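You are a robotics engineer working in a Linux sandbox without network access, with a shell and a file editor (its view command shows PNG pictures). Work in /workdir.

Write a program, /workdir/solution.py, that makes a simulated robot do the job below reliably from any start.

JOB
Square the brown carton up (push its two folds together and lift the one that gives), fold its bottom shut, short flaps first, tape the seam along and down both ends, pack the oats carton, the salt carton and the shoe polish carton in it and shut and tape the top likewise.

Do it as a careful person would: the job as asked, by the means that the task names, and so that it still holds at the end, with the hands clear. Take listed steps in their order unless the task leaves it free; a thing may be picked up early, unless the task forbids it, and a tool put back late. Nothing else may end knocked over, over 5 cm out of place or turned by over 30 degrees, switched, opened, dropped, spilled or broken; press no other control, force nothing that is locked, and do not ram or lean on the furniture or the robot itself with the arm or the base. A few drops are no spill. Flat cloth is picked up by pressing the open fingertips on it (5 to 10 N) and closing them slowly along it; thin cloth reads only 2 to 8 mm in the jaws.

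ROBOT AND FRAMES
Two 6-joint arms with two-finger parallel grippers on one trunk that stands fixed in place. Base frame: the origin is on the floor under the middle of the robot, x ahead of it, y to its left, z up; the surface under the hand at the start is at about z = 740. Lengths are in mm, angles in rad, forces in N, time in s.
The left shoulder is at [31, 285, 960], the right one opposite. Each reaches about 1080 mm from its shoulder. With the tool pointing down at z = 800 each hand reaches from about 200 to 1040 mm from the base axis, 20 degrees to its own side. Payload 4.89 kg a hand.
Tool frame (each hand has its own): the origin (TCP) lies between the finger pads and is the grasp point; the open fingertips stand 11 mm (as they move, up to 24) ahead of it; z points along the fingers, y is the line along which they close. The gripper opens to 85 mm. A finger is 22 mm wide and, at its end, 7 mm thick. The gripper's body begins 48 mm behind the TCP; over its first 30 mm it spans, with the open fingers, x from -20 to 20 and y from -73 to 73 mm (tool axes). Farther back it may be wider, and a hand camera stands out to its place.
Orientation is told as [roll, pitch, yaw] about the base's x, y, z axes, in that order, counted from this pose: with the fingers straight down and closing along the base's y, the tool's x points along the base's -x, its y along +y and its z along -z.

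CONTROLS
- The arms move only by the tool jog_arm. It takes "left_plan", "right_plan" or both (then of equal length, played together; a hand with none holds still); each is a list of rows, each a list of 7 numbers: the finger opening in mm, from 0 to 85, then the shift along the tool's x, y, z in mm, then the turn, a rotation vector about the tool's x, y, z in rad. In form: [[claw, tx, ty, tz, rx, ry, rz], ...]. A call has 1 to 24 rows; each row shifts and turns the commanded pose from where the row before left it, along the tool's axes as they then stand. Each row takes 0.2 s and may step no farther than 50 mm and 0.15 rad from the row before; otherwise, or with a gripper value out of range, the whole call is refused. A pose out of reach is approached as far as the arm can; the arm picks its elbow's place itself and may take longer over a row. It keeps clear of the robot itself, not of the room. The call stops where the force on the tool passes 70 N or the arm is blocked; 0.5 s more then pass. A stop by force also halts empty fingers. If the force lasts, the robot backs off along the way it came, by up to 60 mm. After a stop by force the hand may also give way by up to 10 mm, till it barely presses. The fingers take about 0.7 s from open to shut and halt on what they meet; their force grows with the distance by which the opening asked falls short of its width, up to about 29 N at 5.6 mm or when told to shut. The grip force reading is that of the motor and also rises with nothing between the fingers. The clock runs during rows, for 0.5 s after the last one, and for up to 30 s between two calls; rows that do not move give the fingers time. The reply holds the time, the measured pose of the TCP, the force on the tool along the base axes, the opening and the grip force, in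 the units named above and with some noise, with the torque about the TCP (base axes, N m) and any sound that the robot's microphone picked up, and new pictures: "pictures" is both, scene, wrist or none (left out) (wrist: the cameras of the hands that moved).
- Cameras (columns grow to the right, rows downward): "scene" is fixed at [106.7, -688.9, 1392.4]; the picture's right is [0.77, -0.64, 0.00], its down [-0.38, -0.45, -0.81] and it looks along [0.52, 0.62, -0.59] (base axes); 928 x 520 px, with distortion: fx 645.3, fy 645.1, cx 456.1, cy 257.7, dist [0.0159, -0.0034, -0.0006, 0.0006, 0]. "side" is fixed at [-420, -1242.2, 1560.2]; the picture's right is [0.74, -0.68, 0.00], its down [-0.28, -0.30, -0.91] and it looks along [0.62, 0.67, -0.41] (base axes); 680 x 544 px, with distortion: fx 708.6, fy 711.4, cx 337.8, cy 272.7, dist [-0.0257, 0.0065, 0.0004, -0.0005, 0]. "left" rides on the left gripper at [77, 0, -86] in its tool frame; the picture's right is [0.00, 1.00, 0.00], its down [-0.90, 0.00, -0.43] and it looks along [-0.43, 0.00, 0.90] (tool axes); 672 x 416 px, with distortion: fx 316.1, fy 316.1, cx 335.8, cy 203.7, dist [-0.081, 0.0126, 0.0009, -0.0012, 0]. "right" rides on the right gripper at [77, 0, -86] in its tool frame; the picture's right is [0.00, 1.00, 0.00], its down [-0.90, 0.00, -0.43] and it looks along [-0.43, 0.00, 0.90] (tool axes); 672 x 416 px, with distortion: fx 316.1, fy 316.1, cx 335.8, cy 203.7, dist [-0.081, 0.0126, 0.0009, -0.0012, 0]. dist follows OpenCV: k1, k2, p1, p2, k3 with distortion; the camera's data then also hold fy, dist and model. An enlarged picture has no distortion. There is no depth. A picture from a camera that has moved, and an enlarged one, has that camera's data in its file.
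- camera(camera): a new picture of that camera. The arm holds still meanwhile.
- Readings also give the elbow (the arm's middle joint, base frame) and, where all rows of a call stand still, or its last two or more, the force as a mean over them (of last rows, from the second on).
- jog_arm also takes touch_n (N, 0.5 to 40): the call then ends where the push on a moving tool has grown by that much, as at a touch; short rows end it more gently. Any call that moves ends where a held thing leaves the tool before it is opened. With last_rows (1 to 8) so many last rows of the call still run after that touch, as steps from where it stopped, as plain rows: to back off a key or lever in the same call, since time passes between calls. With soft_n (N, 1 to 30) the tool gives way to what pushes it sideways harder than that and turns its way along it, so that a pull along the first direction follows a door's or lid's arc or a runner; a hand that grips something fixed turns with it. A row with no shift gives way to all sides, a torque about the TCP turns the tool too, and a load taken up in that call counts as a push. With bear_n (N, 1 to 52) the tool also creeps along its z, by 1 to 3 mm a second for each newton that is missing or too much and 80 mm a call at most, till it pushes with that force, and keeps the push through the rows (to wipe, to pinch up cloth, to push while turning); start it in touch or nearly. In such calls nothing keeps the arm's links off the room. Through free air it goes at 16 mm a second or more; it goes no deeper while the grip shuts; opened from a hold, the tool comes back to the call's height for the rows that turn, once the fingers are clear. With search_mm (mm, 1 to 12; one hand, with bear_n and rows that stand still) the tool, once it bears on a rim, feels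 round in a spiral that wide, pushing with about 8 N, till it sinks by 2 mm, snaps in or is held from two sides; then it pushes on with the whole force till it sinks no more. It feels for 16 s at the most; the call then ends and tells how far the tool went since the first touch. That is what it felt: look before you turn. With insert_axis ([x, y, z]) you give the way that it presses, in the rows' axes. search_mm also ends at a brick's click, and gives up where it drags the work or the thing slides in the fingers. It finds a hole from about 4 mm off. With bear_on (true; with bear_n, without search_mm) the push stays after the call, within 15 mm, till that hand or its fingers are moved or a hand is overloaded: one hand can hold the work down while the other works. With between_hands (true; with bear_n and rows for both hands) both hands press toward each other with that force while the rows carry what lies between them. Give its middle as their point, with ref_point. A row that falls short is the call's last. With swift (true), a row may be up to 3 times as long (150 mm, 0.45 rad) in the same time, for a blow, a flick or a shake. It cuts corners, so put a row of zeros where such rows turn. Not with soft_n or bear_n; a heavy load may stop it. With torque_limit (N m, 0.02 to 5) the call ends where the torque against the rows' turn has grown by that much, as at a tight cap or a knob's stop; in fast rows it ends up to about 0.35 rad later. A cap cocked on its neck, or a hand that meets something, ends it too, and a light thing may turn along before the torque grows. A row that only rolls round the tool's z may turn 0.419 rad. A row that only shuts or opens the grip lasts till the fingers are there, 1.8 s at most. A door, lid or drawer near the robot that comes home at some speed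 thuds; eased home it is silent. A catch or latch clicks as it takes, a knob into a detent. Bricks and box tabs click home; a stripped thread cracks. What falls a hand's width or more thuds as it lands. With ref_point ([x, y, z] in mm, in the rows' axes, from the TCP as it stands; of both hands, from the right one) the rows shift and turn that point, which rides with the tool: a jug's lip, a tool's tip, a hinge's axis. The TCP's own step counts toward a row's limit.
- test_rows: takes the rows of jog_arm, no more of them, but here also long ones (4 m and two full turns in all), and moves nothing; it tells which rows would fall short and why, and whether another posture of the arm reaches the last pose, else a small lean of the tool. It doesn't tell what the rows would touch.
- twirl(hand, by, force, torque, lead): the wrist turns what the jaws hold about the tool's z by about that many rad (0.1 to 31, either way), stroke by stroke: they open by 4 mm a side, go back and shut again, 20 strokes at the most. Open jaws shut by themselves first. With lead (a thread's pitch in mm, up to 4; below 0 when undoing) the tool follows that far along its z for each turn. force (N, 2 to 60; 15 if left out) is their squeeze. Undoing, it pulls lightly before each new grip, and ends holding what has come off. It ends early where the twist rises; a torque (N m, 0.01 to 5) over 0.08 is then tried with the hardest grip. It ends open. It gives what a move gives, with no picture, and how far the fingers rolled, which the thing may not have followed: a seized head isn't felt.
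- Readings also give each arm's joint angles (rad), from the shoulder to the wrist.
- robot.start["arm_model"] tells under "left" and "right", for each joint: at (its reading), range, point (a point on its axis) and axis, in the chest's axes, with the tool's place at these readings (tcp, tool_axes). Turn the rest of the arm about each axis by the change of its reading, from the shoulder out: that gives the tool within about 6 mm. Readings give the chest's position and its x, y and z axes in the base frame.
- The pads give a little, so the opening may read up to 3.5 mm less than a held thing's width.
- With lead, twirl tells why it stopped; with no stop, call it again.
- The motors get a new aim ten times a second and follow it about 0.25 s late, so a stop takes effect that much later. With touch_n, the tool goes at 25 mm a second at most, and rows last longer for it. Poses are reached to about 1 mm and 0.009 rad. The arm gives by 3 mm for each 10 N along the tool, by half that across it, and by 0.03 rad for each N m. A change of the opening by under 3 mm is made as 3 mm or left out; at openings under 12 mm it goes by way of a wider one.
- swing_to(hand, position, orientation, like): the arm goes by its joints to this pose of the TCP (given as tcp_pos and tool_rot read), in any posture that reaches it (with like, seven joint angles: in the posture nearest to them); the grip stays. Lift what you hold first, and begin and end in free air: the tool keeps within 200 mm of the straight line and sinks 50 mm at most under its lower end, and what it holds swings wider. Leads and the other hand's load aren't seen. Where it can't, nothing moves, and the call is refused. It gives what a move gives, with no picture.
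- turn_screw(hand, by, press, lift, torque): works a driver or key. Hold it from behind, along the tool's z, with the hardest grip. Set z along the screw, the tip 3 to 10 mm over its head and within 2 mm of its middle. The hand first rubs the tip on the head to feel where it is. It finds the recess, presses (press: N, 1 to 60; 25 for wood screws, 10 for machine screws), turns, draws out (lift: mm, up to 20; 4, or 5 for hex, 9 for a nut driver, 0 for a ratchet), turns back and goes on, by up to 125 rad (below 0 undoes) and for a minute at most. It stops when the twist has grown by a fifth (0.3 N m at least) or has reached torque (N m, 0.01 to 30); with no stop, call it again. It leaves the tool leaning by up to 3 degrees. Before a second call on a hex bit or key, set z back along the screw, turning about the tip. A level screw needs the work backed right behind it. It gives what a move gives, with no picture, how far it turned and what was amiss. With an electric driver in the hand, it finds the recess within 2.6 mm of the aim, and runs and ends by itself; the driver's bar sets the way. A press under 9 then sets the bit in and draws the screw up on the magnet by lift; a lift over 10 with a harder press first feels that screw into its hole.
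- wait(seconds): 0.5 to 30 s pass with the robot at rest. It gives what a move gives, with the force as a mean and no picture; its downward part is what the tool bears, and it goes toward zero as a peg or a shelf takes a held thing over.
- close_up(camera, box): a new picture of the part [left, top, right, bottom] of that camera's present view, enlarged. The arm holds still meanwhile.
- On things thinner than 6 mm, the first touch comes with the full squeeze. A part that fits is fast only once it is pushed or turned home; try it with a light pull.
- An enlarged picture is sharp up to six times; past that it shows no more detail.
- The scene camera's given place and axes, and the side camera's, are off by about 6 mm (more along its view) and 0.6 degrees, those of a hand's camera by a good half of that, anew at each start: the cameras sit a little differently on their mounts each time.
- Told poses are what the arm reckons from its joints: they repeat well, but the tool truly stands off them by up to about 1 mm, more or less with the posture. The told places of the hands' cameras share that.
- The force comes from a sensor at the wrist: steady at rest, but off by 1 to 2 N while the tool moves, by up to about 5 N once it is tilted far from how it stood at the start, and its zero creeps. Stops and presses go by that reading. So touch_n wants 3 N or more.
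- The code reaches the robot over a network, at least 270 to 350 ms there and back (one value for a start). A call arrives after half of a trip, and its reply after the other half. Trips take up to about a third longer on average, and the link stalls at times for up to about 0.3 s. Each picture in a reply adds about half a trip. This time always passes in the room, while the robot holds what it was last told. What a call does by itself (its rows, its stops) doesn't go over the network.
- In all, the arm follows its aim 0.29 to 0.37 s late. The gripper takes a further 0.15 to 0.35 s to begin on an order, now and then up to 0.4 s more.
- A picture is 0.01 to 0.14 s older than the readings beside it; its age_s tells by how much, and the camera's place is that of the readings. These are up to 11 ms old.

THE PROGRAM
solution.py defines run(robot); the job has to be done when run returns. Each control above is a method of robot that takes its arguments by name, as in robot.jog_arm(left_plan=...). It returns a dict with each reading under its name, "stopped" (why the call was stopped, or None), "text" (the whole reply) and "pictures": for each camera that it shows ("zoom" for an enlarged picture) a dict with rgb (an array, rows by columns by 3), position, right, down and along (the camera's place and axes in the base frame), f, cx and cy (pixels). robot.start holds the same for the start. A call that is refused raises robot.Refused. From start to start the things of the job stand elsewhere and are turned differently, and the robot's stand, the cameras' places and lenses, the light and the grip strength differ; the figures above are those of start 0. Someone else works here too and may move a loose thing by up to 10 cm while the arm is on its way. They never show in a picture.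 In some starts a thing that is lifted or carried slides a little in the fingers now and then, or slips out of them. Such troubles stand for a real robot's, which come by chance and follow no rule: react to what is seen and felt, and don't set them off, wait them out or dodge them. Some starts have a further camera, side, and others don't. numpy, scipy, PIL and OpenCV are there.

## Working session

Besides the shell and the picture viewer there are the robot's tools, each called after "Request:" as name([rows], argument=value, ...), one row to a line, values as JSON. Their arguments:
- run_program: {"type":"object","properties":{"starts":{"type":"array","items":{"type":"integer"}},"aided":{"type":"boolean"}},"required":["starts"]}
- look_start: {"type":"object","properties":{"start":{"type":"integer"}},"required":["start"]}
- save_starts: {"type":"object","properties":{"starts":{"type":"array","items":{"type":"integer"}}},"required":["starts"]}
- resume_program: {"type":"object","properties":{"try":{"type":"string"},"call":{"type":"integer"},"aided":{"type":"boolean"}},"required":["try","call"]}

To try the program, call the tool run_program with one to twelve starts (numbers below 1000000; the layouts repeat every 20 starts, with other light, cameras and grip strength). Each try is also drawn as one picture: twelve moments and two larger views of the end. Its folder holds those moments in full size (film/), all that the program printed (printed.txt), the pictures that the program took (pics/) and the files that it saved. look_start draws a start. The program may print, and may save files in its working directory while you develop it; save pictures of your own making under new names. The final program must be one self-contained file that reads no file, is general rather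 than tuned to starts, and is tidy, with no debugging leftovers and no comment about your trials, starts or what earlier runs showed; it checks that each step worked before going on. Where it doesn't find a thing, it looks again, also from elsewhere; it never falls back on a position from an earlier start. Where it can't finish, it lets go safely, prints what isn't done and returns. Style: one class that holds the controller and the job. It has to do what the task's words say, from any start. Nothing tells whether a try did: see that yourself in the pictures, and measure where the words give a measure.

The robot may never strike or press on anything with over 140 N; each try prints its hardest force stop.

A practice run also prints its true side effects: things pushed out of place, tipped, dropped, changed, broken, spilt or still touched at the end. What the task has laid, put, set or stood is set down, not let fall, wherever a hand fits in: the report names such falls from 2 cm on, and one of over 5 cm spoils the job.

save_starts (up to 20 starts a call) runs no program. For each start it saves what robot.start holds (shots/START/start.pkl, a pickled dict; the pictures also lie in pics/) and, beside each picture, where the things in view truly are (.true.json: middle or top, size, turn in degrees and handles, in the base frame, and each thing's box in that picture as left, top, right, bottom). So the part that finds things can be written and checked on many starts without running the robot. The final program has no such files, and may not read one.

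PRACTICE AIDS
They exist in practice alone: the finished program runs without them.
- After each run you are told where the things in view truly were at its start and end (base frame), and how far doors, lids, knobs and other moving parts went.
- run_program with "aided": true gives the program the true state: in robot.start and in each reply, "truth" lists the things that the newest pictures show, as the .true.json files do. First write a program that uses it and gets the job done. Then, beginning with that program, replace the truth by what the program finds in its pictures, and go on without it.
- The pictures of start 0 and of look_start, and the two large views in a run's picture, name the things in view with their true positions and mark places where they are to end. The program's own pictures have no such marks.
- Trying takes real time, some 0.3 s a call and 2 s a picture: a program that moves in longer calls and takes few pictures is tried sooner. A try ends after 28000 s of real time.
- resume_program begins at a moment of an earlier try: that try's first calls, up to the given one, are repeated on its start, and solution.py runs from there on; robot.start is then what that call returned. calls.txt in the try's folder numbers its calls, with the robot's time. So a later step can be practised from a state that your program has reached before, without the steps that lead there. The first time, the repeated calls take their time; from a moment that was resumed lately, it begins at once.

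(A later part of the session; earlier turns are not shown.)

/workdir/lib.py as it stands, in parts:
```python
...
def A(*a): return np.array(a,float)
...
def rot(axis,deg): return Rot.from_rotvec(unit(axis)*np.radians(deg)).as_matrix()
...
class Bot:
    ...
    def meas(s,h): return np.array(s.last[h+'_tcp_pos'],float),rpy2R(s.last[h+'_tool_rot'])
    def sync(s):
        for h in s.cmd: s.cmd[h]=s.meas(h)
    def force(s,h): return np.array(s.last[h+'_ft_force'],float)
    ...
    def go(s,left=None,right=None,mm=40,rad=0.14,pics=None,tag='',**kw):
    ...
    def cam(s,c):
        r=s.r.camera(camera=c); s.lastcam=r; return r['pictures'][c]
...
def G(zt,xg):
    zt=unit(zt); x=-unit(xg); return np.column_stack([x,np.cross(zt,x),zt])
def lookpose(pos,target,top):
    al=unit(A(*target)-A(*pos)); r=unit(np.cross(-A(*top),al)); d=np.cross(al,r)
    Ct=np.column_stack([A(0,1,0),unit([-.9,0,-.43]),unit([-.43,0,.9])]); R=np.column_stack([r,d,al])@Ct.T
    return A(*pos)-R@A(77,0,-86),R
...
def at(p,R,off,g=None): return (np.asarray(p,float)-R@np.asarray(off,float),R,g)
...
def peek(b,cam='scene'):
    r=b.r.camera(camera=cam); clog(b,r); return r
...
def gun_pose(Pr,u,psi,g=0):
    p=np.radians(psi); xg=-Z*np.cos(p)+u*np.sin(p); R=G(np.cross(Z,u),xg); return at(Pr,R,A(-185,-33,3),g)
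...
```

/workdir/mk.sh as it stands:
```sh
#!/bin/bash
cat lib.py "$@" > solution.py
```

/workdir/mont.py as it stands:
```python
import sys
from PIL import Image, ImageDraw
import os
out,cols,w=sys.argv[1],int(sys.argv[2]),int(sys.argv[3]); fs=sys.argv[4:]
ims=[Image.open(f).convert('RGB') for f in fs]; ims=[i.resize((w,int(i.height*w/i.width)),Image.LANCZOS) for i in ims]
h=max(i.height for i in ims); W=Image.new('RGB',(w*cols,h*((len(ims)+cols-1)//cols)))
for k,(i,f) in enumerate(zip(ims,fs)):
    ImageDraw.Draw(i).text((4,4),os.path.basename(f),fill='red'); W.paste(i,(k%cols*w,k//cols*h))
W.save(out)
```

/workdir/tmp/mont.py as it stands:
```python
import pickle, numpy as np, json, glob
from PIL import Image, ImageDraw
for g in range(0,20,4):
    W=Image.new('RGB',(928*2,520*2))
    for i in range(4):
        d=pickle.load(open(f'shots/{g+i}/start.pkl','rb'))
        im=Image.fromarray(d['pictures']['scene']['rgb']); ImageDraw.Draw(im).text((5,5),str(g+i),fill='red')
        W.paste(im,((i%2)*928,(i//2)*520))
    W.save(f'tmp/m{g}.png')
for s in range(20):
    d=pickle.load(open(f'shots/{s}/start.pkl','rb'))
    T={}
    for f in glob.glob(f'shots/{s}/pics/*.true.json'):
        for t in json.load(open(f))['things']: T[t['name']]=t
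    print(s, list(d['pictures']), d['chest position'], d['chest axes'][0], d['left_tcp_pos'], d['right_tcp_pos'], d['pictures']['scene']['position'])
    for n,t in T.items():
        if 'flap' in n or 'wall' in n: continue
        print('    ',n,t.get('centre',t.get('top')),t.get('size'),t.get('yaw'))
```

View /workdir/tmp/m.png

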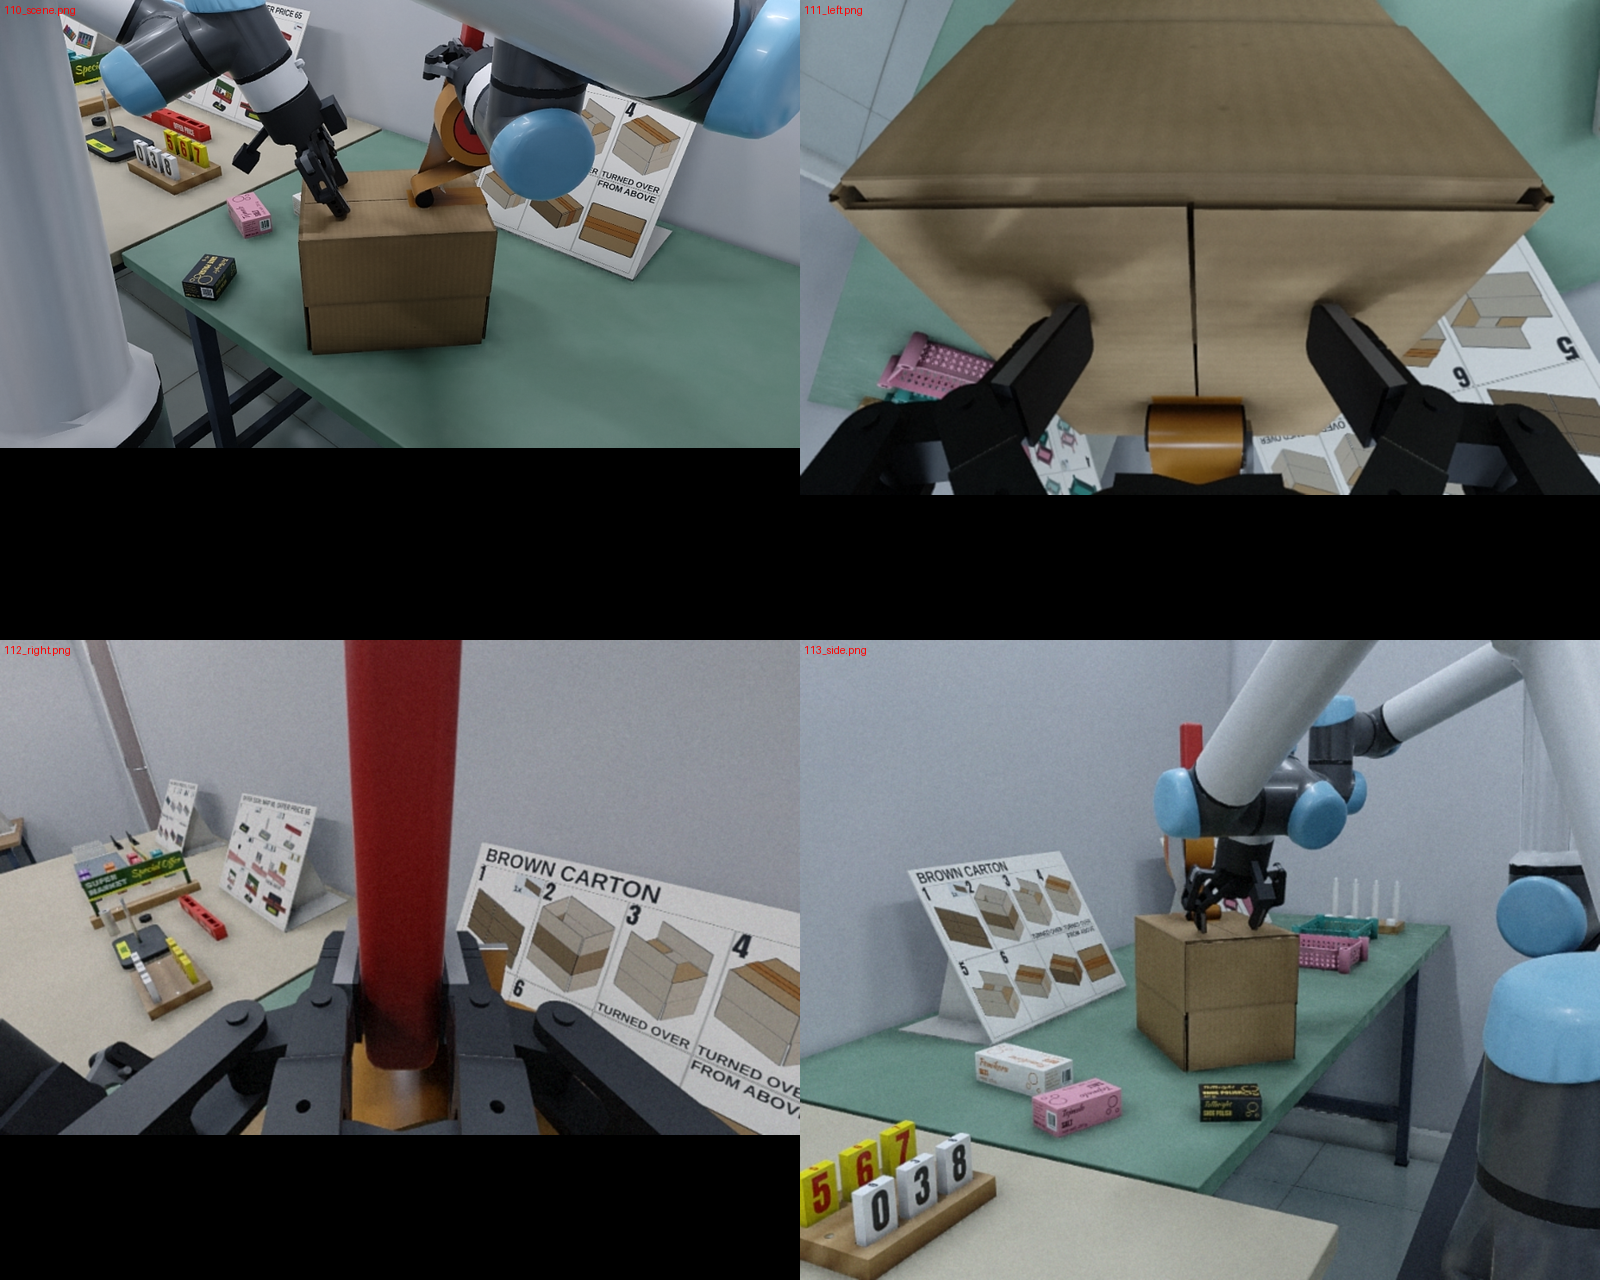

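```bash
cd /workdir; tail -n 6 runs/019_start12/calls.txt; cat > e4.py <<'E'
def run(robot):
    b=Bot(robot); c=A(577,-171,876); u=rot(Z,-45)@X; v=np.cross(Z,u); top=928.5; b.gap['right']=0; b.gap['left']=85
    log=b.log; b.log=lambda t,h: log(t,h) if t or b.last['stopped'] else 0
    robot.close_up(camera='scene',box=[440,90,620,260]); robot.close_up(camera='left',box=[260,280,400,416])
    P,R=b.cmd['left']; b.go(left=(P+120*Z-60*u,R)); b.cam('left'); peek(b)
    t=c+60*u+110*Z; b.go(left=lookpose(t+260*v+60*Z,t,-Z),tag='look'); b.cam('left'); robot.close_up(camera='left',box=[210,60,460,310])
    P,R=b.cmd['right']; b.go(right=(P+50*Z,R),mm=5,tag='lift'); b.cam('left'); robot.close_up(camera='left',box=[210,60,460,310]); peek(b)
E
./mk.sh e4.py
```

```text
80 220.6 s jog_arm
81 223.2 s jog_arm
82 223.5 s camera
83 224.0 s camera
84 224.5 s camera
85 225.0 s camera
```

Request:
resume_program(try="019_start12", call=81, aided=true)

```text
start 12: the program ran to its end; ended at 236 s after 12 calls; force stops 0; side effects: order gun is still touched; picture: runs/020_start12/film.png
truly, at the start (base frame, mm): brown carton middle [595.0, -130.0, 742.0], turned -90.0 degrees; oats carton middle [731.0, 108.0, 760.0], turned -9.0 degrees; brown carton inside top [550.0, -130.0, 828.0], turned -90.0 degrees; salt carton middle [596.0, 176.0, 758.0], turned 69.0 degrees; shoe polish carton middle [440.0, 84.0, 755.0], turned -153.0 degrees; brown carton right top flap middle [685.0, -335.0, 745.0], turned to -0.0 degrees (shut 90.0, open 0.0); brown carton back top flap middle [689.0, -300.0, 752.0], turned to 0.0 degrees (shut 90.0, open 0.0); brown carton right wall middle [595.0, -335.0, 745.0], turned to 2.0 degrees (shut 90.0, open 0.0);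 brown carton back wall middle [595.0, -300.0, 752.0], turned to 178.0 degrees (shut 90.0, open 0.0); red tape gun middle [619.0, -571.0, 769.0], turned 10.0 degrees; brown carton right bottom flap middle [505.0, -335.0, 745.0], turned to -0.0 degrees (shut 90.0, open 0.0); brown carton back bottom flap middle [501.0, -300.0, 752.0], turned to 0.0 degrees (shut 90.0, open 0.0); eight tile middle [590.0, 410.0, 777.0], turned -90.0 degrees; seven tile middle [660.0, 410.0, 777.0], turned -90.0 degrees; brown carton front top flap middle [689.0, -130.0, 742.0], turned to 0.0 degrees (shut 90.0, open 0.0); three tile middle [590.0, 460.0, 777.0], turned -90.0 degrees
truly, at the end (base frame, mm): brown carton middle [515.0, -233.0, 876.0], turned -45.0 degrees; oats carton middle [731.0, 108.0, 760.0], turned -9.0 degrees; brown carton inside top [577.0, -171.0, 921.0], turned -45.0 degrees; salt carton middle [597.0, 182.0, 758.0], turned 69.0 degrees; shoe polish carton middle [440.0, 84.0, 755.0], turned -153.0 degrees; red tape gun middle [650.0, -243.0, 1126.0], turned 133.0 degrees; brown carton back bottom flap middle [608.0, -141.0, 927.0], turned to 90.3 degrees (shut 90.0, open 0.0); brown carton back wall middle [639.0, -110.0, 876.0], turned to 90.4 degrees (shut 90.0, open 0.0); brown carton right bottom flap middle [633.0, -227.0, 923.0], turned to 90.0 degrees (shut 90.0, open 0.0); brown carton front bottom flap middle [546.0, -202.0, 927.0], turned to 90.3 degrees (shut 90.0, open 0.0); brown carton left bottom flap middle [521.0, -116.0, 923.0], turned to 90.0 degrees (shut 90.0, open 0.0); brown carton right wall middle [663.0, -257.0, 876.0], turned to 89.6 degrees (shut 90.0, open 0.0); brown carton back top flap middle [638.0, -111.0, 783.0], turned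 to 0.9 degrees (shut 90.0, open 0.0); brown carton left wall middle [491.0, -86.0, 876.0], turned to 89.6 degrees (shut 90.0, open 0.0); brown carton right top flap middle [663.0, -258.0, 787.0], turned to -0.0 degrees (shut 90.0, open 0.0); brown carton left top flap middle [491.0, -86.0, 787.0], turned to 0.0 degrees (shut 90.0, open 0.0)
truly, parts that move: brown carton right top flap turns from 90 (shut) to 0 (open) degrees: -0 at the start, -0 to -0 on the way, -0 at the end; brown carton back top flap turns from 90 (shut) to 0 (open) degrees: 0 at the start, 0 to 1.2 on the way, 0.9 at the end; brown carton right wall turns from 90 (shut) to 0 (open) degrees: 2 at the start, 2 to 89.7 on the way, 89.6 at the end; brown carton back wall turns from 90 (shut) to 0 (open) degrees: 178 at the start, 90.3 to 178 on the way, 90.4 at the end; brown carton right bottom flap turns from 90 (shut) to 0 (open) degrees: -0 at the start, -0 to 90 on the way, 90 at the end; brown carton back bottom flap turns from 90 (shut) to 0 (open) degrees: 0 at the start, 0 to 90.3 on the way, 90.3 at the end; brown carton front top flap turns from 90 (shut) to 0 (open) degrees: 0 at the start, 0 to 0.3 on the way, 0.3 at the end; brown carton front bottom flap turns from 90 (shut) to 0 (open) degrees: 48 at the start, 48 to 90.3 on the way, 90.3 at the end
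[226.1]  | l [ 501.6  -94.8 1009.5] err [0. 0. 0.] 0.0d F [ 0.1 -0.4 -1.2] gap 85.0 STOP stopped in row 3 (left hand): the held thing left the tool; the comman
   C [515.0, -233.0, 876.0] y-45.0 t90 bb=90.3 bt=0.9 bw=90.4 fb=90.3 ft=0.3 lb=90.0 lt=0.0 lw=89.6 rb=90.0 rw=89.6 
[230.7] look | l [ 709.3 -110.6 1050.3] err [-12.5   0.5  -2.4] 5.1d F [ 2.8 -2.1  1.1] gap 85.0
[234.8] lift | r [ 638.1 -236.4 1174.1] err [-0.2  0.1 -0.1] 0.2d F [ 2.7 -0.1 -9.2] gap 22.0
   C [515.0, -233.0, 876.0] y-45.0 t90 bb=90.3 bt=0.9 bw=90.4 fb=90.3 lb=90.0 lt=0.0 lw=89.6 rb=90.0 rt=-0.0 rw=89.6
```

```bash
cd /workdir; ls runs/020_start12/pics/*.png | tr '\n' ' '; python3 mont.py tmp/m.png 3 600 $(ls runs/020_start12/pics/*.png | tail -9)
```

```text
runs/020_start12/pics/111_zoom.png runs/020_start12/pics/112_zoom.png runs/020_start12/pics/115_left.png runs/020_start12/pics/116_scene.png runs/020_start12/pics/118_left.png runs/020_start12/pics/119_zoom.png runs/020_start12/pics/121_left.png runs/020_start12/pics/122_zoom.png runs/020_start12/pics/123_scene.png 
```

View /workdir/tmp/m.png

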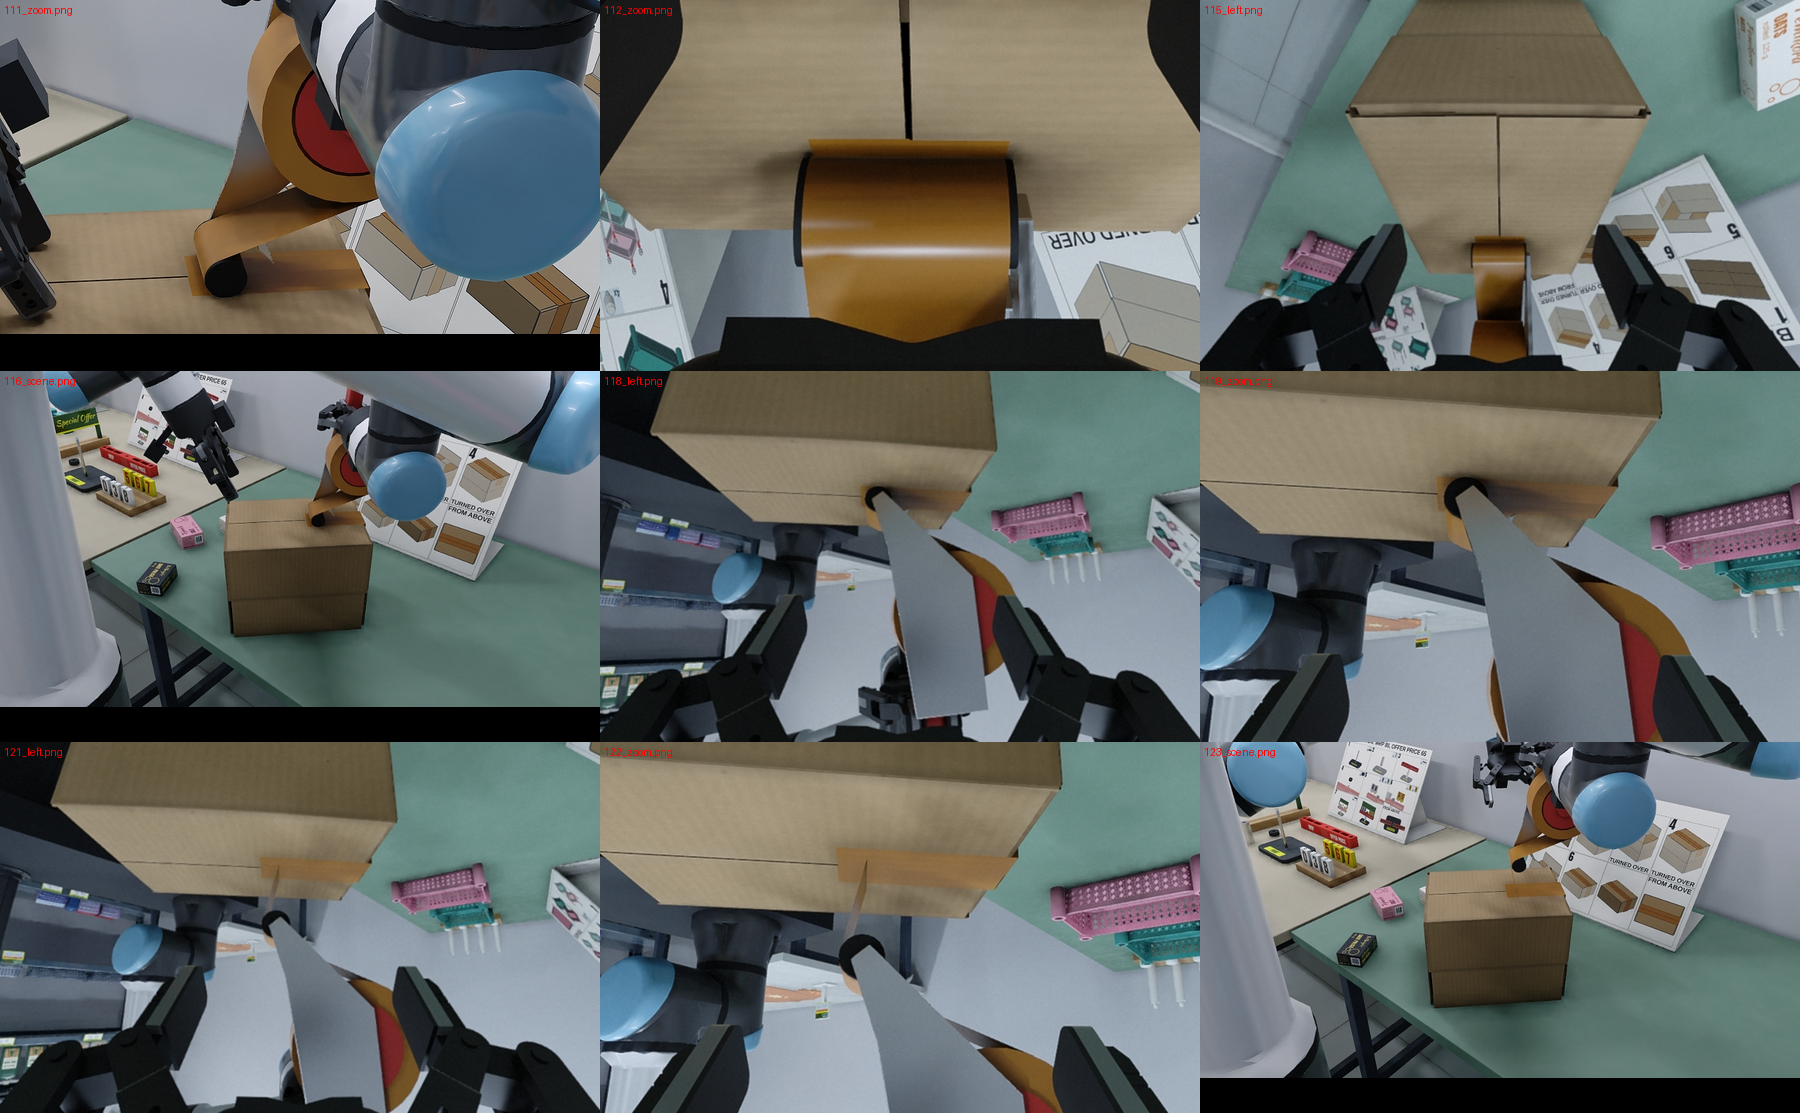

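```bash
cd /workdir
cat > e4.py <<'E'
def run(robot):
    b=Bot(robot); c=A(577,-171,876); u=rot(Z,-45)@X; v=np.cross(Z,u); top=928.5; b.gap['right']=0; b.gap['left']=85
    log=b.log; b.log=lambda t,h: log(t,h) if t or b.last['stopped'] else 0
    def fl(tag):
        F=b.force('right')-F0; P,R=b.meas('right'); p=P+R@A(-185,-33,3)-c; print(tag,'roller u %.1f v %.1f z %.1f'%(p@u,p@v,p[2]+876-top),'F u %.1f v %.1f z %.1f'%(F@u,F@v,F[2]),'gap',b.last['right_finger_gap'],'L',b.force('left'),b.last['stopped'] or '',b.last.get('sound',''))
    gp=lambda a,z,psi: gun_pose(A(c[0],c[1],top+z)+a*u,u,psi); F0=A(2.7,-.1,-9.2); b.cmd['right']=gp(40,12.5,-5)[:2]
    P,R=b.cmd['left']; b.go(left=(P+40*Z,R))
    RH=rot(u,-30)@G(-Z,-v); lp=lambda h,a=60,s=55: at(c+a*u+s*v+(top-876+h)*Z,RH,A(11,0,24),0)
    b.go(left=[(P+70*Z+100*v,R),lp(70,0,130)])
    b.go(right=gp(-105,12.5,-5),mm=8); fl('top')
    b.go(left=[lp(30),lp(8)]); b.go(left=lp(-4),mm=3,tag='hold')
    for a,z,p in((-118,13,10),(-124,12,25),(-129,8,40),(-132,2,52),(-133,-8,60),(-133,-30,60),(-133,-60,60)):
        b.go(right=gp(a,z,p),mm=6); fl('near')
    b.cam('side'); robot.close_up(camera='side',box=[250,150,520,400])
    for p in(50,42,35,28,20):
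        b.go(right=gp(-133,-60,p),mm=6); fl('tilt %d'%p); print([l for l in b.last['text'].split('\n') if ':' not in l[:25]])
    robot.close_up(camera='side',box=[250,150,520,400])
    b.go(right=gp(-200,-50,20),mm=6); fl('off'); robot.close_up(camera='side',box=[250,150,520,400]); peek(b)
    b.go(left=lp(80)); t=c+124*u+20*Z; b.go(left=lookpose(t+130*u+100*v+190*Z,t,-Z),tag='look'); b.cam('left')
E
./mk.sh e4.py
```

```text
(no output)
```

Request:
resume_program(try="019_start12", call=81, aided=true)

```text
start 12: the program ran to its end; ended at 275 s after 26 calls; force stops 0; side effects: order gun is still touched; picture: runs/021_start12/film.png
truly, at the start (base frame, mm): brown carton middle [595.0, -130.0, 742.0], turned -90.0 degrees; oats carton middle [731.0, 108.0, 760.0], turned -9.0 degrees; brown carton inside top [550.0, -130.0, 828.0], turned -90.0 degrees; salt carton middle [596.0, 176.0, 758.0], turned 69.0 degrees; shoe polish carton middle [440.0, 84.0, 755.0], turned -153.0 degrees; brown carton right top flap middle [685.0, -335.0, 745.0], turned to -0.0 degrees (shut 90.0, open 0.0); brown carton back top flap middle [689.0, -300.0, 752.0], turned to 0.0 degrees (shut 90.0, open 0.0); brown carton right wall middle [595.0, -335.0, 745.0], turned to 2.0 degrees (shut 90.0, open 0.0); brown carton back wall middle [595.0, -300.0, 752.0], turned to 178.0 degrees (shut 90.0, open 0.0); red tape gun middle [619.0, -571.0, 769.0], turned 10.0 degrees; brown carton right bottom flap middle [505.0, -335.0, 745.0], turned to -0.0 degrees (shut 90.0, open 0.0); brown carton back bottom flap middle [501.0, -300.0, 752.0], turned to 0.0 degrees (shut 90.0, open 0.0); eight tile middle [590.0, 410.0, 777.0], turned -90.0 degrees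; seven tile middle [660.0, 410.0, 777.0], turned -90.0 degrees; brown carton front top flap middle [689.0, -130.0, 742.0], turned to 0.0 degrees (shut 90.0, open 0.0); three tile middle [590.0, 460.0, 777.0], turned -90.0 degrees
truly, at the end (base frame, mm): brown carton middle [576.0, -280.0, 876.0], turned -39.0 degrees; oats carton middle [731.0, 108.0, 760.0], turned -9.0 degrees; brown carton inside top [631.0, -213.0, 921.0], turned -39.0 degrees; salt carton middle [597.0, 182.0, 758.0], turned 69.0 degrees; shoe polish carton middle [440.0, 84.0, 755.0], turned -153.0 degrees; red tape gun middle [434.0, -30.0, 1027.0], turned -41.0 degrees; brown carton back bottom flap middle [658.0, -179.0, 927.0], turned to 90.1 degrees (shut 90.0, open 0.0); brown carton right bottom flap middle [692.0, -262.0, 923.0], turned to 89.9 degrees (shut 90.0, open 0.0); brown carton front bottom flap middle [603.0, -247.0, 927.0], turned to 90.0 degrees (shut 90.0, open 0.0); brown carton left bottom flap middle [569.0, -164.0, 923.0], turned to 89.9 degrees (shut 90.0, open 0.0); brown carton back wall middle [685.0, -145.0, 876.0], turned to 90.3 degrees (shut 90.0, open 0.0); brown carton right wall middle [726.0, -289.0, 876.0], turned to 89.7 degrees (shut 90.0, open 0.0); brown carton left wall middle [536.0, -137.0, 876.0], turned to 89.7 degrees (shut 90.0, open 0.0); brown carton back top flap middle [685.0, -146.0, 783.0], turned to 1.6 degrees (shut 90.0, open 0.0); brown carton right top flap middle [726.0, -289.0, 787.0], turned to -0.0 degrees (shut 90.0, open 0.0); brown carton left top flap middle [536.0, -137.0, 787.0], turned to 0.0 degrees (shut 90.0, open 0.0)
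truly, parts that move: brown carton right top flap turns from 90 (shut) to 0 (open) degrees: -0 at the start, -0 to -0 on the way, -0 at the end; brown carton back top flap turns from 90 (shut) to 0 (open) degrees: 0 at the start, -0.3 to 4.1 on the way, 1.6 at the end; brown carton right wall turns from 90 (shut) to 0 (open) degrees: 2 at the start, 2 to 89.7 on the way, 89.7 at the end; brown carton back wall turns from 90 (shut) to 0 (open) degrees: 178 at the start, 90.3 to 178 on the way, 90.3 at the end; brown carton right bottom flap turns from 90 (shut) to 0 (open) degrees: -0 at the start, -0 to 90 on the way, 89.9 at the end; brown carton back bottom flap turns from 90 (shut) to 0 (open) degrees: 0 at the start, 0 to 90.3 on the way, 90.1 at the end; brown carton front top flap turns from 90 (shut) to 0 (open) degrees: 0 at the start, 0 to 0.4 on the way, 0.1 at the end; brown carton left bottom flap turns from 90 (shut) to 0 (open) degrees: 90 at the start, 89.9 to 90 on the way, 89.9 at the end
[224.9]  | l [ 527.9 -120.4  974.2] err [0. 0. 0.] 0.0d F [-0.1 -0.3 -1.1] gap 85.0 STOP stopped in row 1 (left hand): the held thing left the tool; the comman
top roller u -105.8 v -0.2 z 14.6 F u -0.1 v -0.1 z -0.4 gap 22.0 L [ 1.8 -1.   0.8]  
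[237.6] hold | l [ 660.  -173.3  954.8] err [-0.1 -0.5  4. ] 0.1d F [ 1.  -0.2  8.8] gap 0.0
near roller u -119.9 v -0.9 z 14.7 F u 1.0 v 0.6 z -0.6 gap 22.0 L [ 1.4 -0.3  8.7]  
near roller u -124.8 v -0.9 z 14.4 F u -0.4 v 0.6 z -0.1 gap 22.0 L [ 1.2 -0.3  8.6]  
near roller u -130.1 v -0.6 z 10.4 F u -0.0 v 0.1 z -0.1 gap 22.0 L [ 1.3 -0.5  8.7]  
near roller u -134.2 v -0.3 z 4.2 F u -2.1 v 1.0 z 2.0 gap 22.0 L [ 1.3 -0.6  8.7]  
near roller u -135.5 v -0.4 z -6.7 F u -1.3 v 0.4 z 0.8 gap 22.0 L [ 2.5 -1.9  8.7]  
near roller u -133.9 v 3.8 z -16.9 F u -13.2 v -0.1 z 15.7 gap 22.8 L [ 4.7 -4.   8.3]  
near roller u -133.9 v 3.0 z -46.9 F u -12.5 v -0.5 z 13.9 gap 27.3 L [ 5.2 -3.9  8.5]  
tilt 50 roller u -131.4 v 2.9 z -46.1 F u -13.1 v -0.2 z 15.3 gap 28.0 L [ 5.7 -3.2  8.5]  
["right joints allow a turn about the tool's z of: [3.84, -2.094]"]
tilt 42 roller u -130.9 v 3.2 z -44.8 F u -15.9 v -2.3 z 19.4 gap 28.7 L [ 5.4 -3.7  8. ]  
["right joints allow a turn about the tool's z of: [3.665, -2.269]"]
tilt 35 roller u -127.9 v 3.5 z -40.4 F u -19.3 v -3.2 z 30.6 gap 29.0 L [ 5.6 -2.6  8.1]  
["right joints allow a turn about the tool's z of: [3.665, -2.443]"]
tilt 28 roller u -122.1 v 4.9 z -36.6 F u -19.7 v -3.5 z 40.5 gap 29.0 L [ 5.6 -2.1  7.6]  
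["right joints allow a turn about the tool's z of: [3.491, -2.443]"]
tilt 20 roller u -122.6 v 6.8 z -32.3 F u -27.2 v -4.9 z 58.3 gap 30.4 L [ 5.8 -0.5  6.9]  
["right joints allow a turn about the tool's z of: [3.316, -2.618]"]
off roller u -202.9 v -0.6 z -47.7 F u -0.8 v 0.1 z -1.0 gap 22.0 L [0.5 0.  8.6]  
   C [577.0, -280.0, 876.0] y-39.0 t90 bb=90.1 bt=3.2 bw=90.3 fb=90.0 lb=89.9 lt=0.0 lw=89.7 rb=89.9 rt=-0.0 rw=89.7 
[274.1] look | l [ 665.8 -180.1 1032.6] err [-65.4  87.3   9.3] 50.0d F [ 2.4 -0.4  0.9] gap 0.0
```

```bash
cd /workdir; python3 mont.py tmp/m.png 3 600 $(ls runs/021_start12/pics/*.png | tail -6)
```

```text
(no output)
```

View /workdir/tmp/m.png

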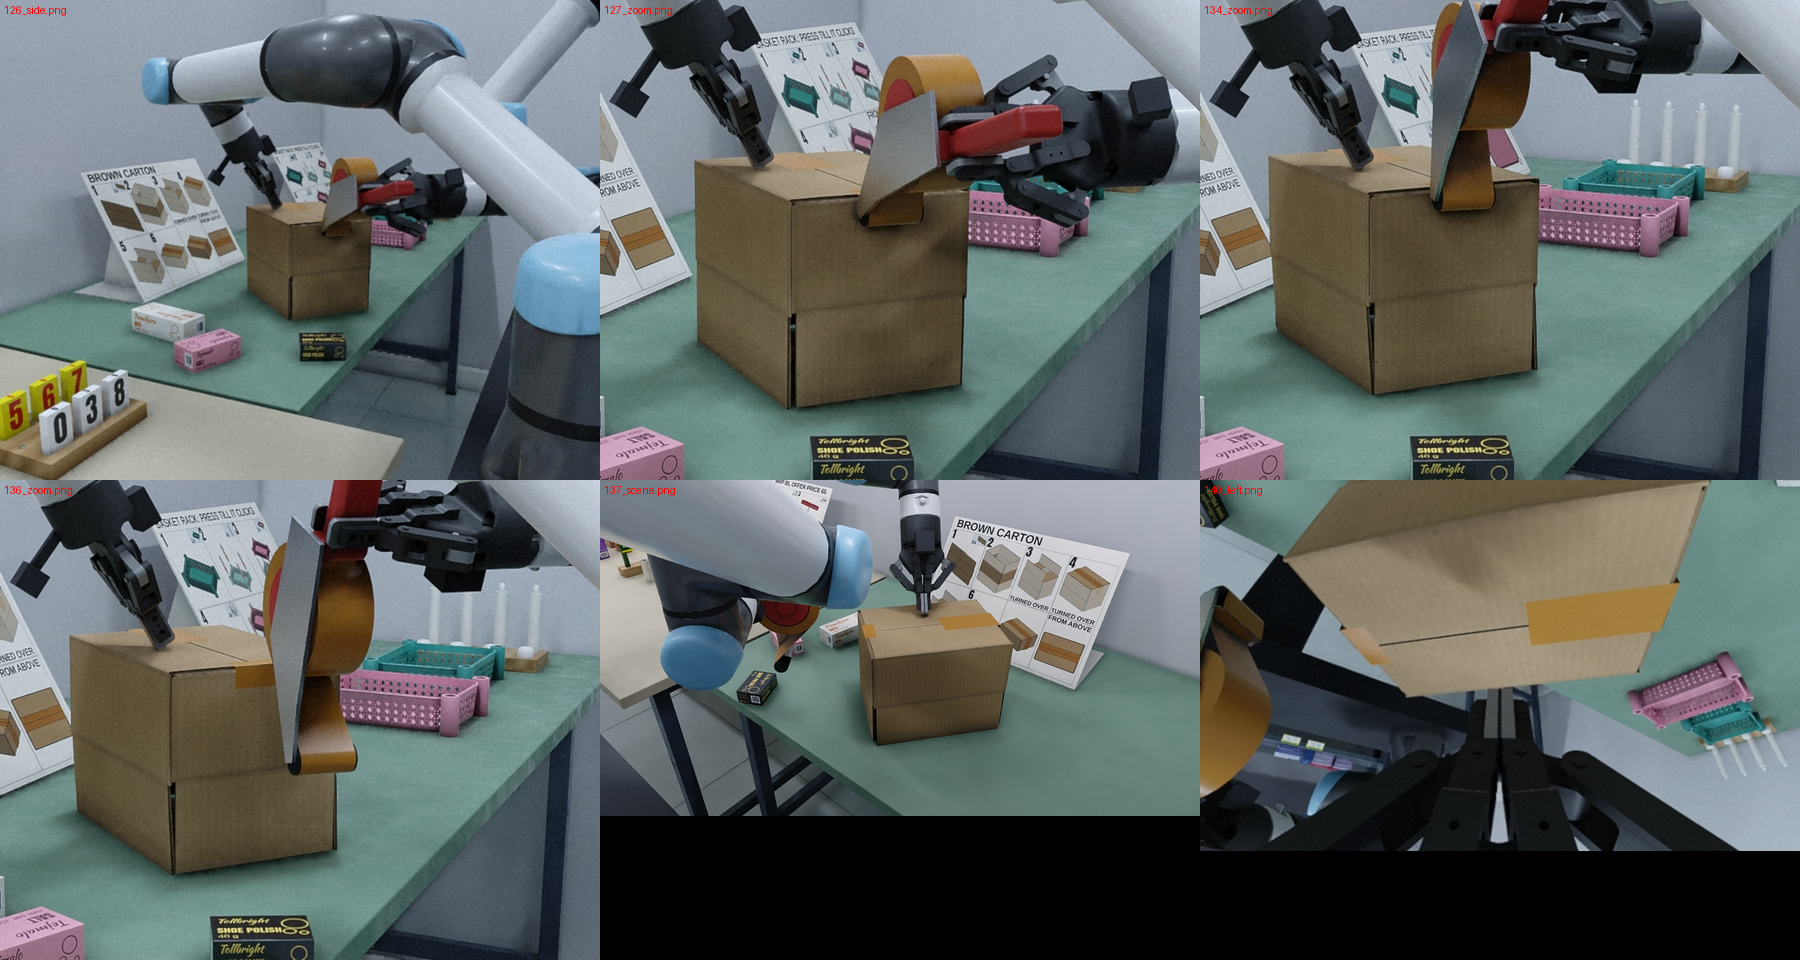

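```bash
cd /workdir
cat > e4.py <<'E'
def run(robot):
    b=Bot(robot); c=A(577,-171,876); u=rot(Z,-45)@X; v=np.cross(Z,u); top=928.5; b.gap['right']=0; b.gap['left']=85
    log=b.log; b.log=lambda t,h: log(t,h) if t else 0
    def fl(tag):
        F=b.force('right')-F0; P,R=b.meas('right'); p=P+R@A(-185,-33,3)-c; print(tag,'roller u %.1f v %.1f z %.1f'%(p@u,p@v,p[2]+876-top),'F u %.1f v %.1f z %.1f'%(F@u,F@v,F[2]),'gap',b.last['right_finger_gap'],'L',b.force('left'),b.last['stopped'] or '',b.last.get('sound',''))
    gp=lambda a,z,psi: gun_pose(A(c[0],c[1],top+z)+a*u,u,psi); F0=A(2.7,-.1,-9.2)
    P,R=b.cmd['left']; print(b.go(left=(P+40*Z,R))); b.sync(); fl('after stop')
    RH=rot(u,-30)@G(-Z,-v); lp=lambda h,a=60,s=55: at(c+a*u+s*v+(top-876+h)*Z,RH,A(11,0,24),0)
    b.go(left=[(P+70*Z+100*v,R),lp(70,0,130)])
    b.go(right=gp(40,12.5,-5),mm=8); fl('top')
    b.go(right=gp(-112,12.5,-5),mm=8); fl('top')
    b.go(left=[lp(30),lp(8)]); b.go(left=lp(-6),mm=3,tag='hold')
    b.go(right=[gp(a,z,p) for a,z,p in((-120,15.5,-5),(-130,14,15),(-139,5,40),(-142,-10,60),(-142,-18,60))],mm=6); fl('round'); F0=b.force('right')
    b.go(right=gp(-133,-18,60),mm=2); fl('press')
    b.go(right=gp(-133,-55,60),mm=4); fl('down')
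    zoom=lambda: robot.close_up(camera='side',box=[250,150,520,400])
    zoom()
    for a in(-150,-175,-200,-230):
        b.go(right=gp(a,-55,60),mm=6); fl('off'); zoom()
    peek(b)
E
./mk.sh e4.py
```

```text
(no output)
```

Request:
resume_program(try="019_start12", call=81, aided=true)

```text
start 12: the program ran to its end; ended at 266 s after 20 calls; force stops 0; side effects: order carton back bottom is still touched; order gun is still touched; picture: runs/022_start12/film.png
truly, at the start (base frame, mm): brown carton middle [595.0, -130.0, 742.0], turned -90.0 degrees; oats carton middle [731.0, 108.0, 760.0], turned -9.0 degrees; brown carton inside top [550.0, -130.0, 828.0], turned -90.0 degrees; salt carton middle [596.0, 176.0, 758.0], turned 69.0 degrees; shoe polish carton middle [440.0, 84.0, 755.0], turned -153.0 degrees; brown carton right top flap middle [685.0, -335.0, 745.0], turned to -0.0 degrees (shut 90.0, open 0.0); brown carton back top flap middle [689.0, -300.0, 752.0], turned to 0.0 degrees (shut 90.0, open 0.0); brown carton right wall middle [595.0, -335.0, 745.0], turned to 2.0 degrees (shut 90.0, open 0.0); brown carton back wall middle [595.0, -300.0, 752.0], turned to 178.0 degrees (shut 90.0, open 0.0); red tape gun middle [619.0, -571.0, 769.0], turned 10.0 degrees; brown carton right bottom flap middle [505.0, -335.0, 745.0], turned to -0.0 degrees (shut 90.0, open 0.0); brown carton back bottom flap middle [501.0, -300.0, 752.0], turned to 0.0 degrees (shut 90.0, open 0.0); eight tile middle [590.0, 410.0, 777.0], turned -90.0 degrees; seven tile middle [660.0, 410.0, 777.0], turned -90.0 degrees; brown carton front top flap middle [689.0, -130.0, 742.0], turned to 0.0 degrees (shut 90.0, open 0.0); three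 tile middle [590.0, 460.0, 777.0], turned -90.0 degrees
truly, at the end (base frame, mm): brown carton middle [516.0, -234.0, 876.0], turned -45.0 degrees; oats carton middle [731.0, 108.0, 760.0], turned -9.0 degrees; brown carton inside top [577.0, -172.0, 921.0], turned -45.0 degrees; salt carton middle [597.0, 182.0, 758.0], turned 69.0 degrees; shoe polish carton middle [440.0, 84.0, 755.0], turned -153.0 degrees; brown carton back bottom flap middle [608.0, -141.0, 927.0], turned to 90.3 degrees (shut 90.0, open 0.0); brown carton right bottom flap middle [633.0, -227.0, 923.0], turned to 90.0 degrees (shut 90.0, open 0.0); red tape gun middle [346.0, 59.0, 985.0], turned -46.0 degrees; brown carton back wall middle [639.0, -111.0, 876.0], turned to 90.4 degrees (shut 90.0, open 0.0); brown carton right wall middle [664.0, -258.0, 876.0], turned to 89.6 degrees (shut 90.0, open 0.0); brown carton front bottom flap middle [546.0, -203.0, 927.0], turned to 90.2 degrees (shut 90.0, open 0.0); brown carton left bottom flap middle [521.0, -117.0, 923.0], turned to 90.0 degrees (shut 90.0, open 0.0); brown carton back top flap middle [638.0, -111.0, 783.0], turned to 1.0 degrees (shut 90.0, open 0.0); brown carton right top flap middle [664.0, -258.0, 786.0], turned to -0.0 degrees (shut 90.0, open 0.0); brown carton left wall middle [491.0, -87.0, 876.0], turned to 89.6 degrees (shut 90.0, open 0.0); brown carton front top flap middle [516.0, -234.0, 783.0], turned to 0.3 degrees (shut 90.0, open 0.0)
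truly, parts that move: brown carton right top flap turns from 90 (shut) to 0 (open) degrees: -0 at the start, -0 to -0 on the way, -0 at the end; brown carton back top flap turns from 90 (shut) to 0 (open) degrees: 0 at the start, 0 to 1 on the way, 1 at the end; brown carton right wall turns from 90 (shut) to 0 (open) degrees: 2 at the start, 2 to 89.6 on the way, 89.6 at the end; brown carton back wall turns from 90 (shut) to 0 (open) degrees: 178 at the start, 90.4 to 178 on the way, 90.4 at the end; brown carton right bottom flap turns from 90 (shut) to 0 (open) degrees: -0 at the start, -0 to 90 on the way, 90 at the end; brown carton back bottom flap turns from 90 (shut) to 0 (open) degrees: 0 at the start, 0 to 90.3 on the way, 90.3 at the end; brown carton front top flap turns from 90 (shut) to 0 (open) degrees: 0 at the start, 0 to 0.4 on the way, 0.3 at the end; brown carton left bottom flap turns from 90 (shut) to 0 (open) degrees: 90 at the start, 90 to 90 on the way, 90 at the end
stopped in row 1 (left hand): the held thing left the tool; the commanded pose is now the measured one
after stop roller u 38.7 v 0.3 z 14.8 F u -0.3 v 0.1 z -1.2 gap 22.0 L [-0.1 -0.3 -1.1] stopped in row 1 (left hand): the held thing left the tool; the commanded pose is now the measured one 
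top roller u 38.6 v 0.2 z 14.5 F u -0.2 v 0.4 z 7.1 gap 22.0 L [ 2.  -0.9  0.7]  
top roller u -112.6 v 0.8 z 14.4 F u 1.3 v 0.7 z 9.4 gap 22.0 L [ 2.1 -0.7  0.7]  
[238.9] hold | l [ 659.8 -172.9  954.7] err [-0.3 -0.1  5.9] 0.2d F [ 0.8 -0.1 11.9] gap 0.0
round roller u -143.0 v -0.5 z -20.2 F u 0.0 v 0.0 z 0.4 gap 22.0 L [ 0.8 -0.2 12.5]  
press roller u -136.6 v -0.5 z -20.5 F u -5.8 v -0.1 z 1.6 gap 22.0 L [ 2.2 -1.3 12.1]  
down roller u -136.4 v 0.0 z -56.3 F u -3.3 v 0.3 z 0.9 gap 22.0 L [ 1.8 -1.6 12.3]  
off roller u -150.7 v -0.7 z -56.6 F u -0.1 v -0.2 z -0.6 gap 22.0 L [ 2.1 -1.4 12.3]  
off roller u -175.4 v 0.1 z -56.8 F u 1.0 v 0.6 z -0.6 gap 22.0 L [ 1.7 -0.9 12.6]  
off roller u -200.5 v -0.4 z -56.9 F u -0.1 v -0.8 z -0.8 gap 22.0 L [ 1.8 -1.2 12.4]  
off roller u -230.9 v -0.7 z -56.5 F u -0.3 v -0.1 z -0.6 gap 22.0 L [ 2.  -1.3 12.8]  
   C [516.0, -234.0, 876.0] y-45.0 t90 bb=90.3 bt=1.0 bw=90.4 fb=90.2 ft=0.3 lb=90.0 lw=89.6 rb=90.0 rt=-0.0 rw=89.6
```

```bash
cd /workdir; python3 mont.py tmp/m.png 3 600 $(ls runs/022_start12/pics/*.png | tail -6); tail -n 16 runs/022_start12/calls.txt | tr '\n' ';'
```

```text
86 236.9 s jog_arm;87 238.9 s jog_arm;88 244.7 s jog_arm;89 250.1 s jog_arm;90 252.1 s jog_arm;91 255.1 s jog_arm;92 255.5 s close_up;93 257.3 s jog_arm;94 257.6 s close_up;95 259.8 s jog_arm;96 260.1 s close_up;97 262.3 s jog_arm;98 262.7 s close_up;99 264.9 s jog_arm;100 265.3 s close_up;101 265.8 s camera;
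```

View /workdir/tmp/m.png

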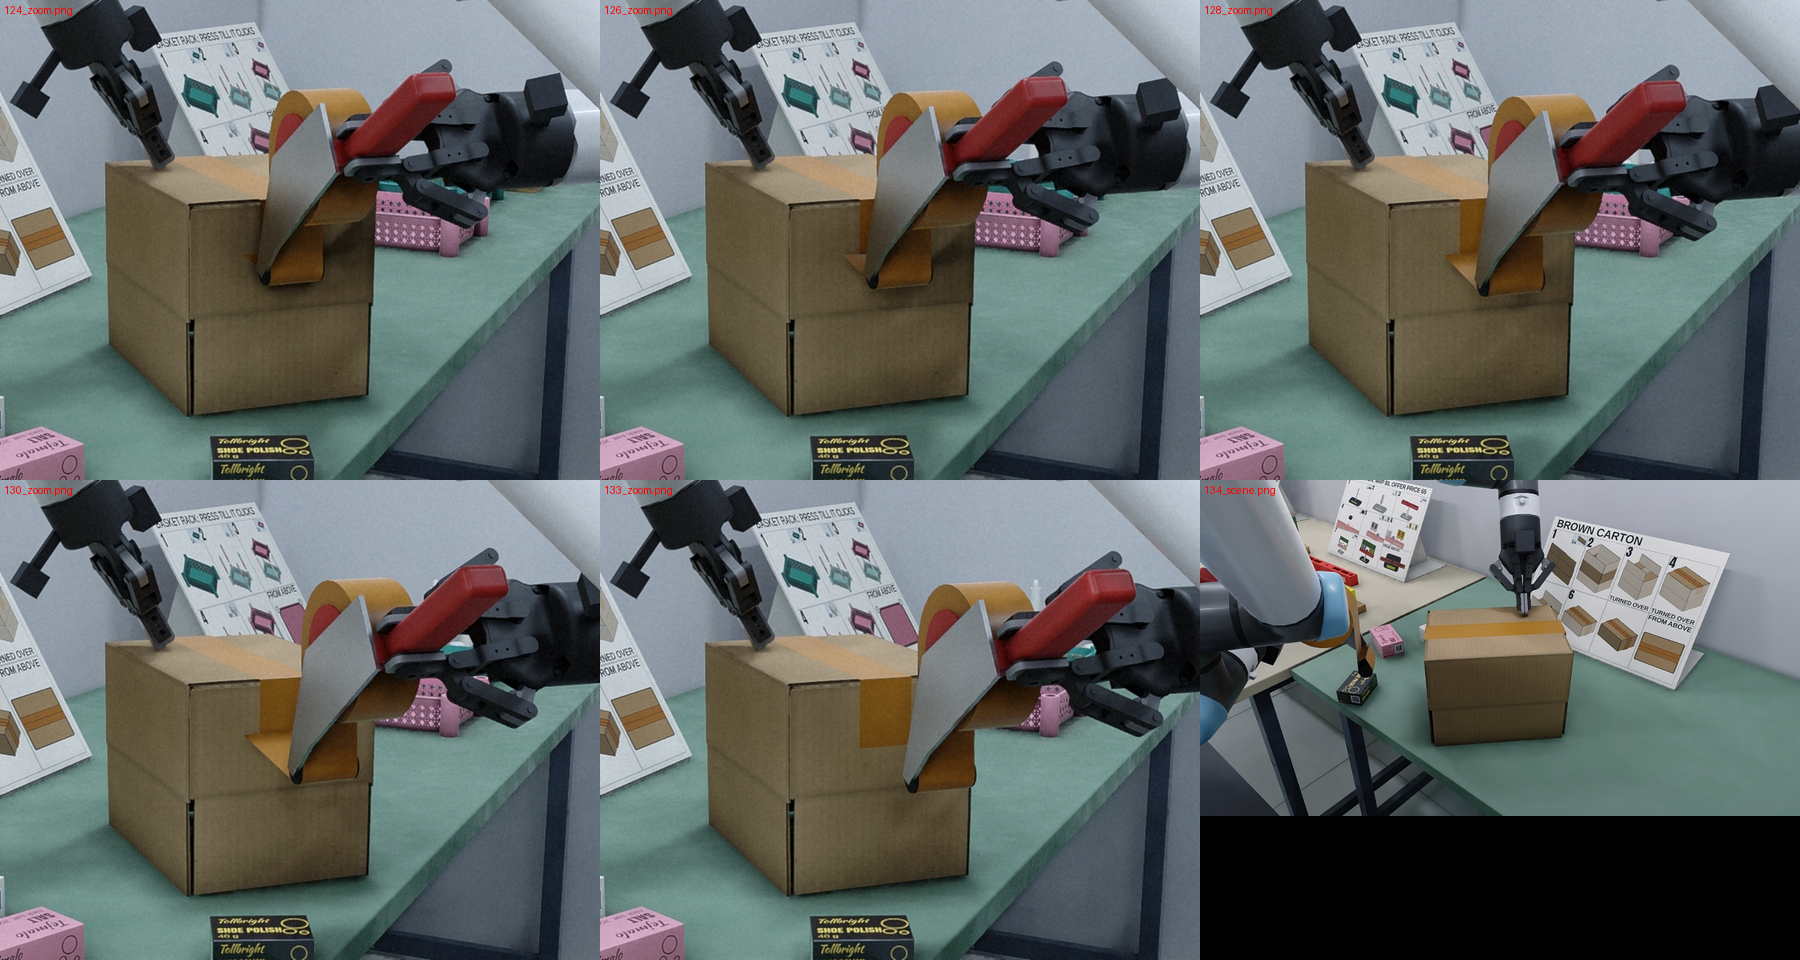

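```bash
cd /workdir
cat > e5.py <<'E'
def run(robot):
    b=Bot(robot); c=A(577,-171,876); u=rot(Z,-45)@X; v=np.cross(Z,u); top=928.5; b.gap['right']=0; b.gap['left']=0
    log=b.log; b.log=lambda t,h: log(t,h) if t else 0
    def fl(tag):
        F=b.force('right')-F0; P,R=b.meas('right'); p=P+R@A(-185,-33,3)-c; print(tag,'roller u %.1f v %.1f z %.1f'%(p@u,p@v,p[2]+876-top),'F u %.1f v %.1f z %.1f'%(F@u,F@v,F[2]),'gap',b.last['right_finger_gap'],b.last['stopped'] or '',[k for k in b.last if k not in K])
    K=set(b.last); gp=lambda a,z,psi: gun_pose(A(c[0],c[1],top+z)+a*u,u,psi); F0=A(2.7,-.1,-9.2); b.cmd['right']=gp(-133,-55,60)[:2]
    zoom=lambda: robot.close_up(camera='side',box=[280,170,460,340])
    for p in(50,42,35,28):
        b.go(right=gp(-135,-55,p),mm=6); fl('tilt %d'%p)
    zoom()
    for a in(-150,-165,-190,-205,-215,-225):
        b.go(right=gp(a,-55,28),mm=6); fl('off'); zoom()
E
./mk.sh e5.py
```

```text
(no output)
```

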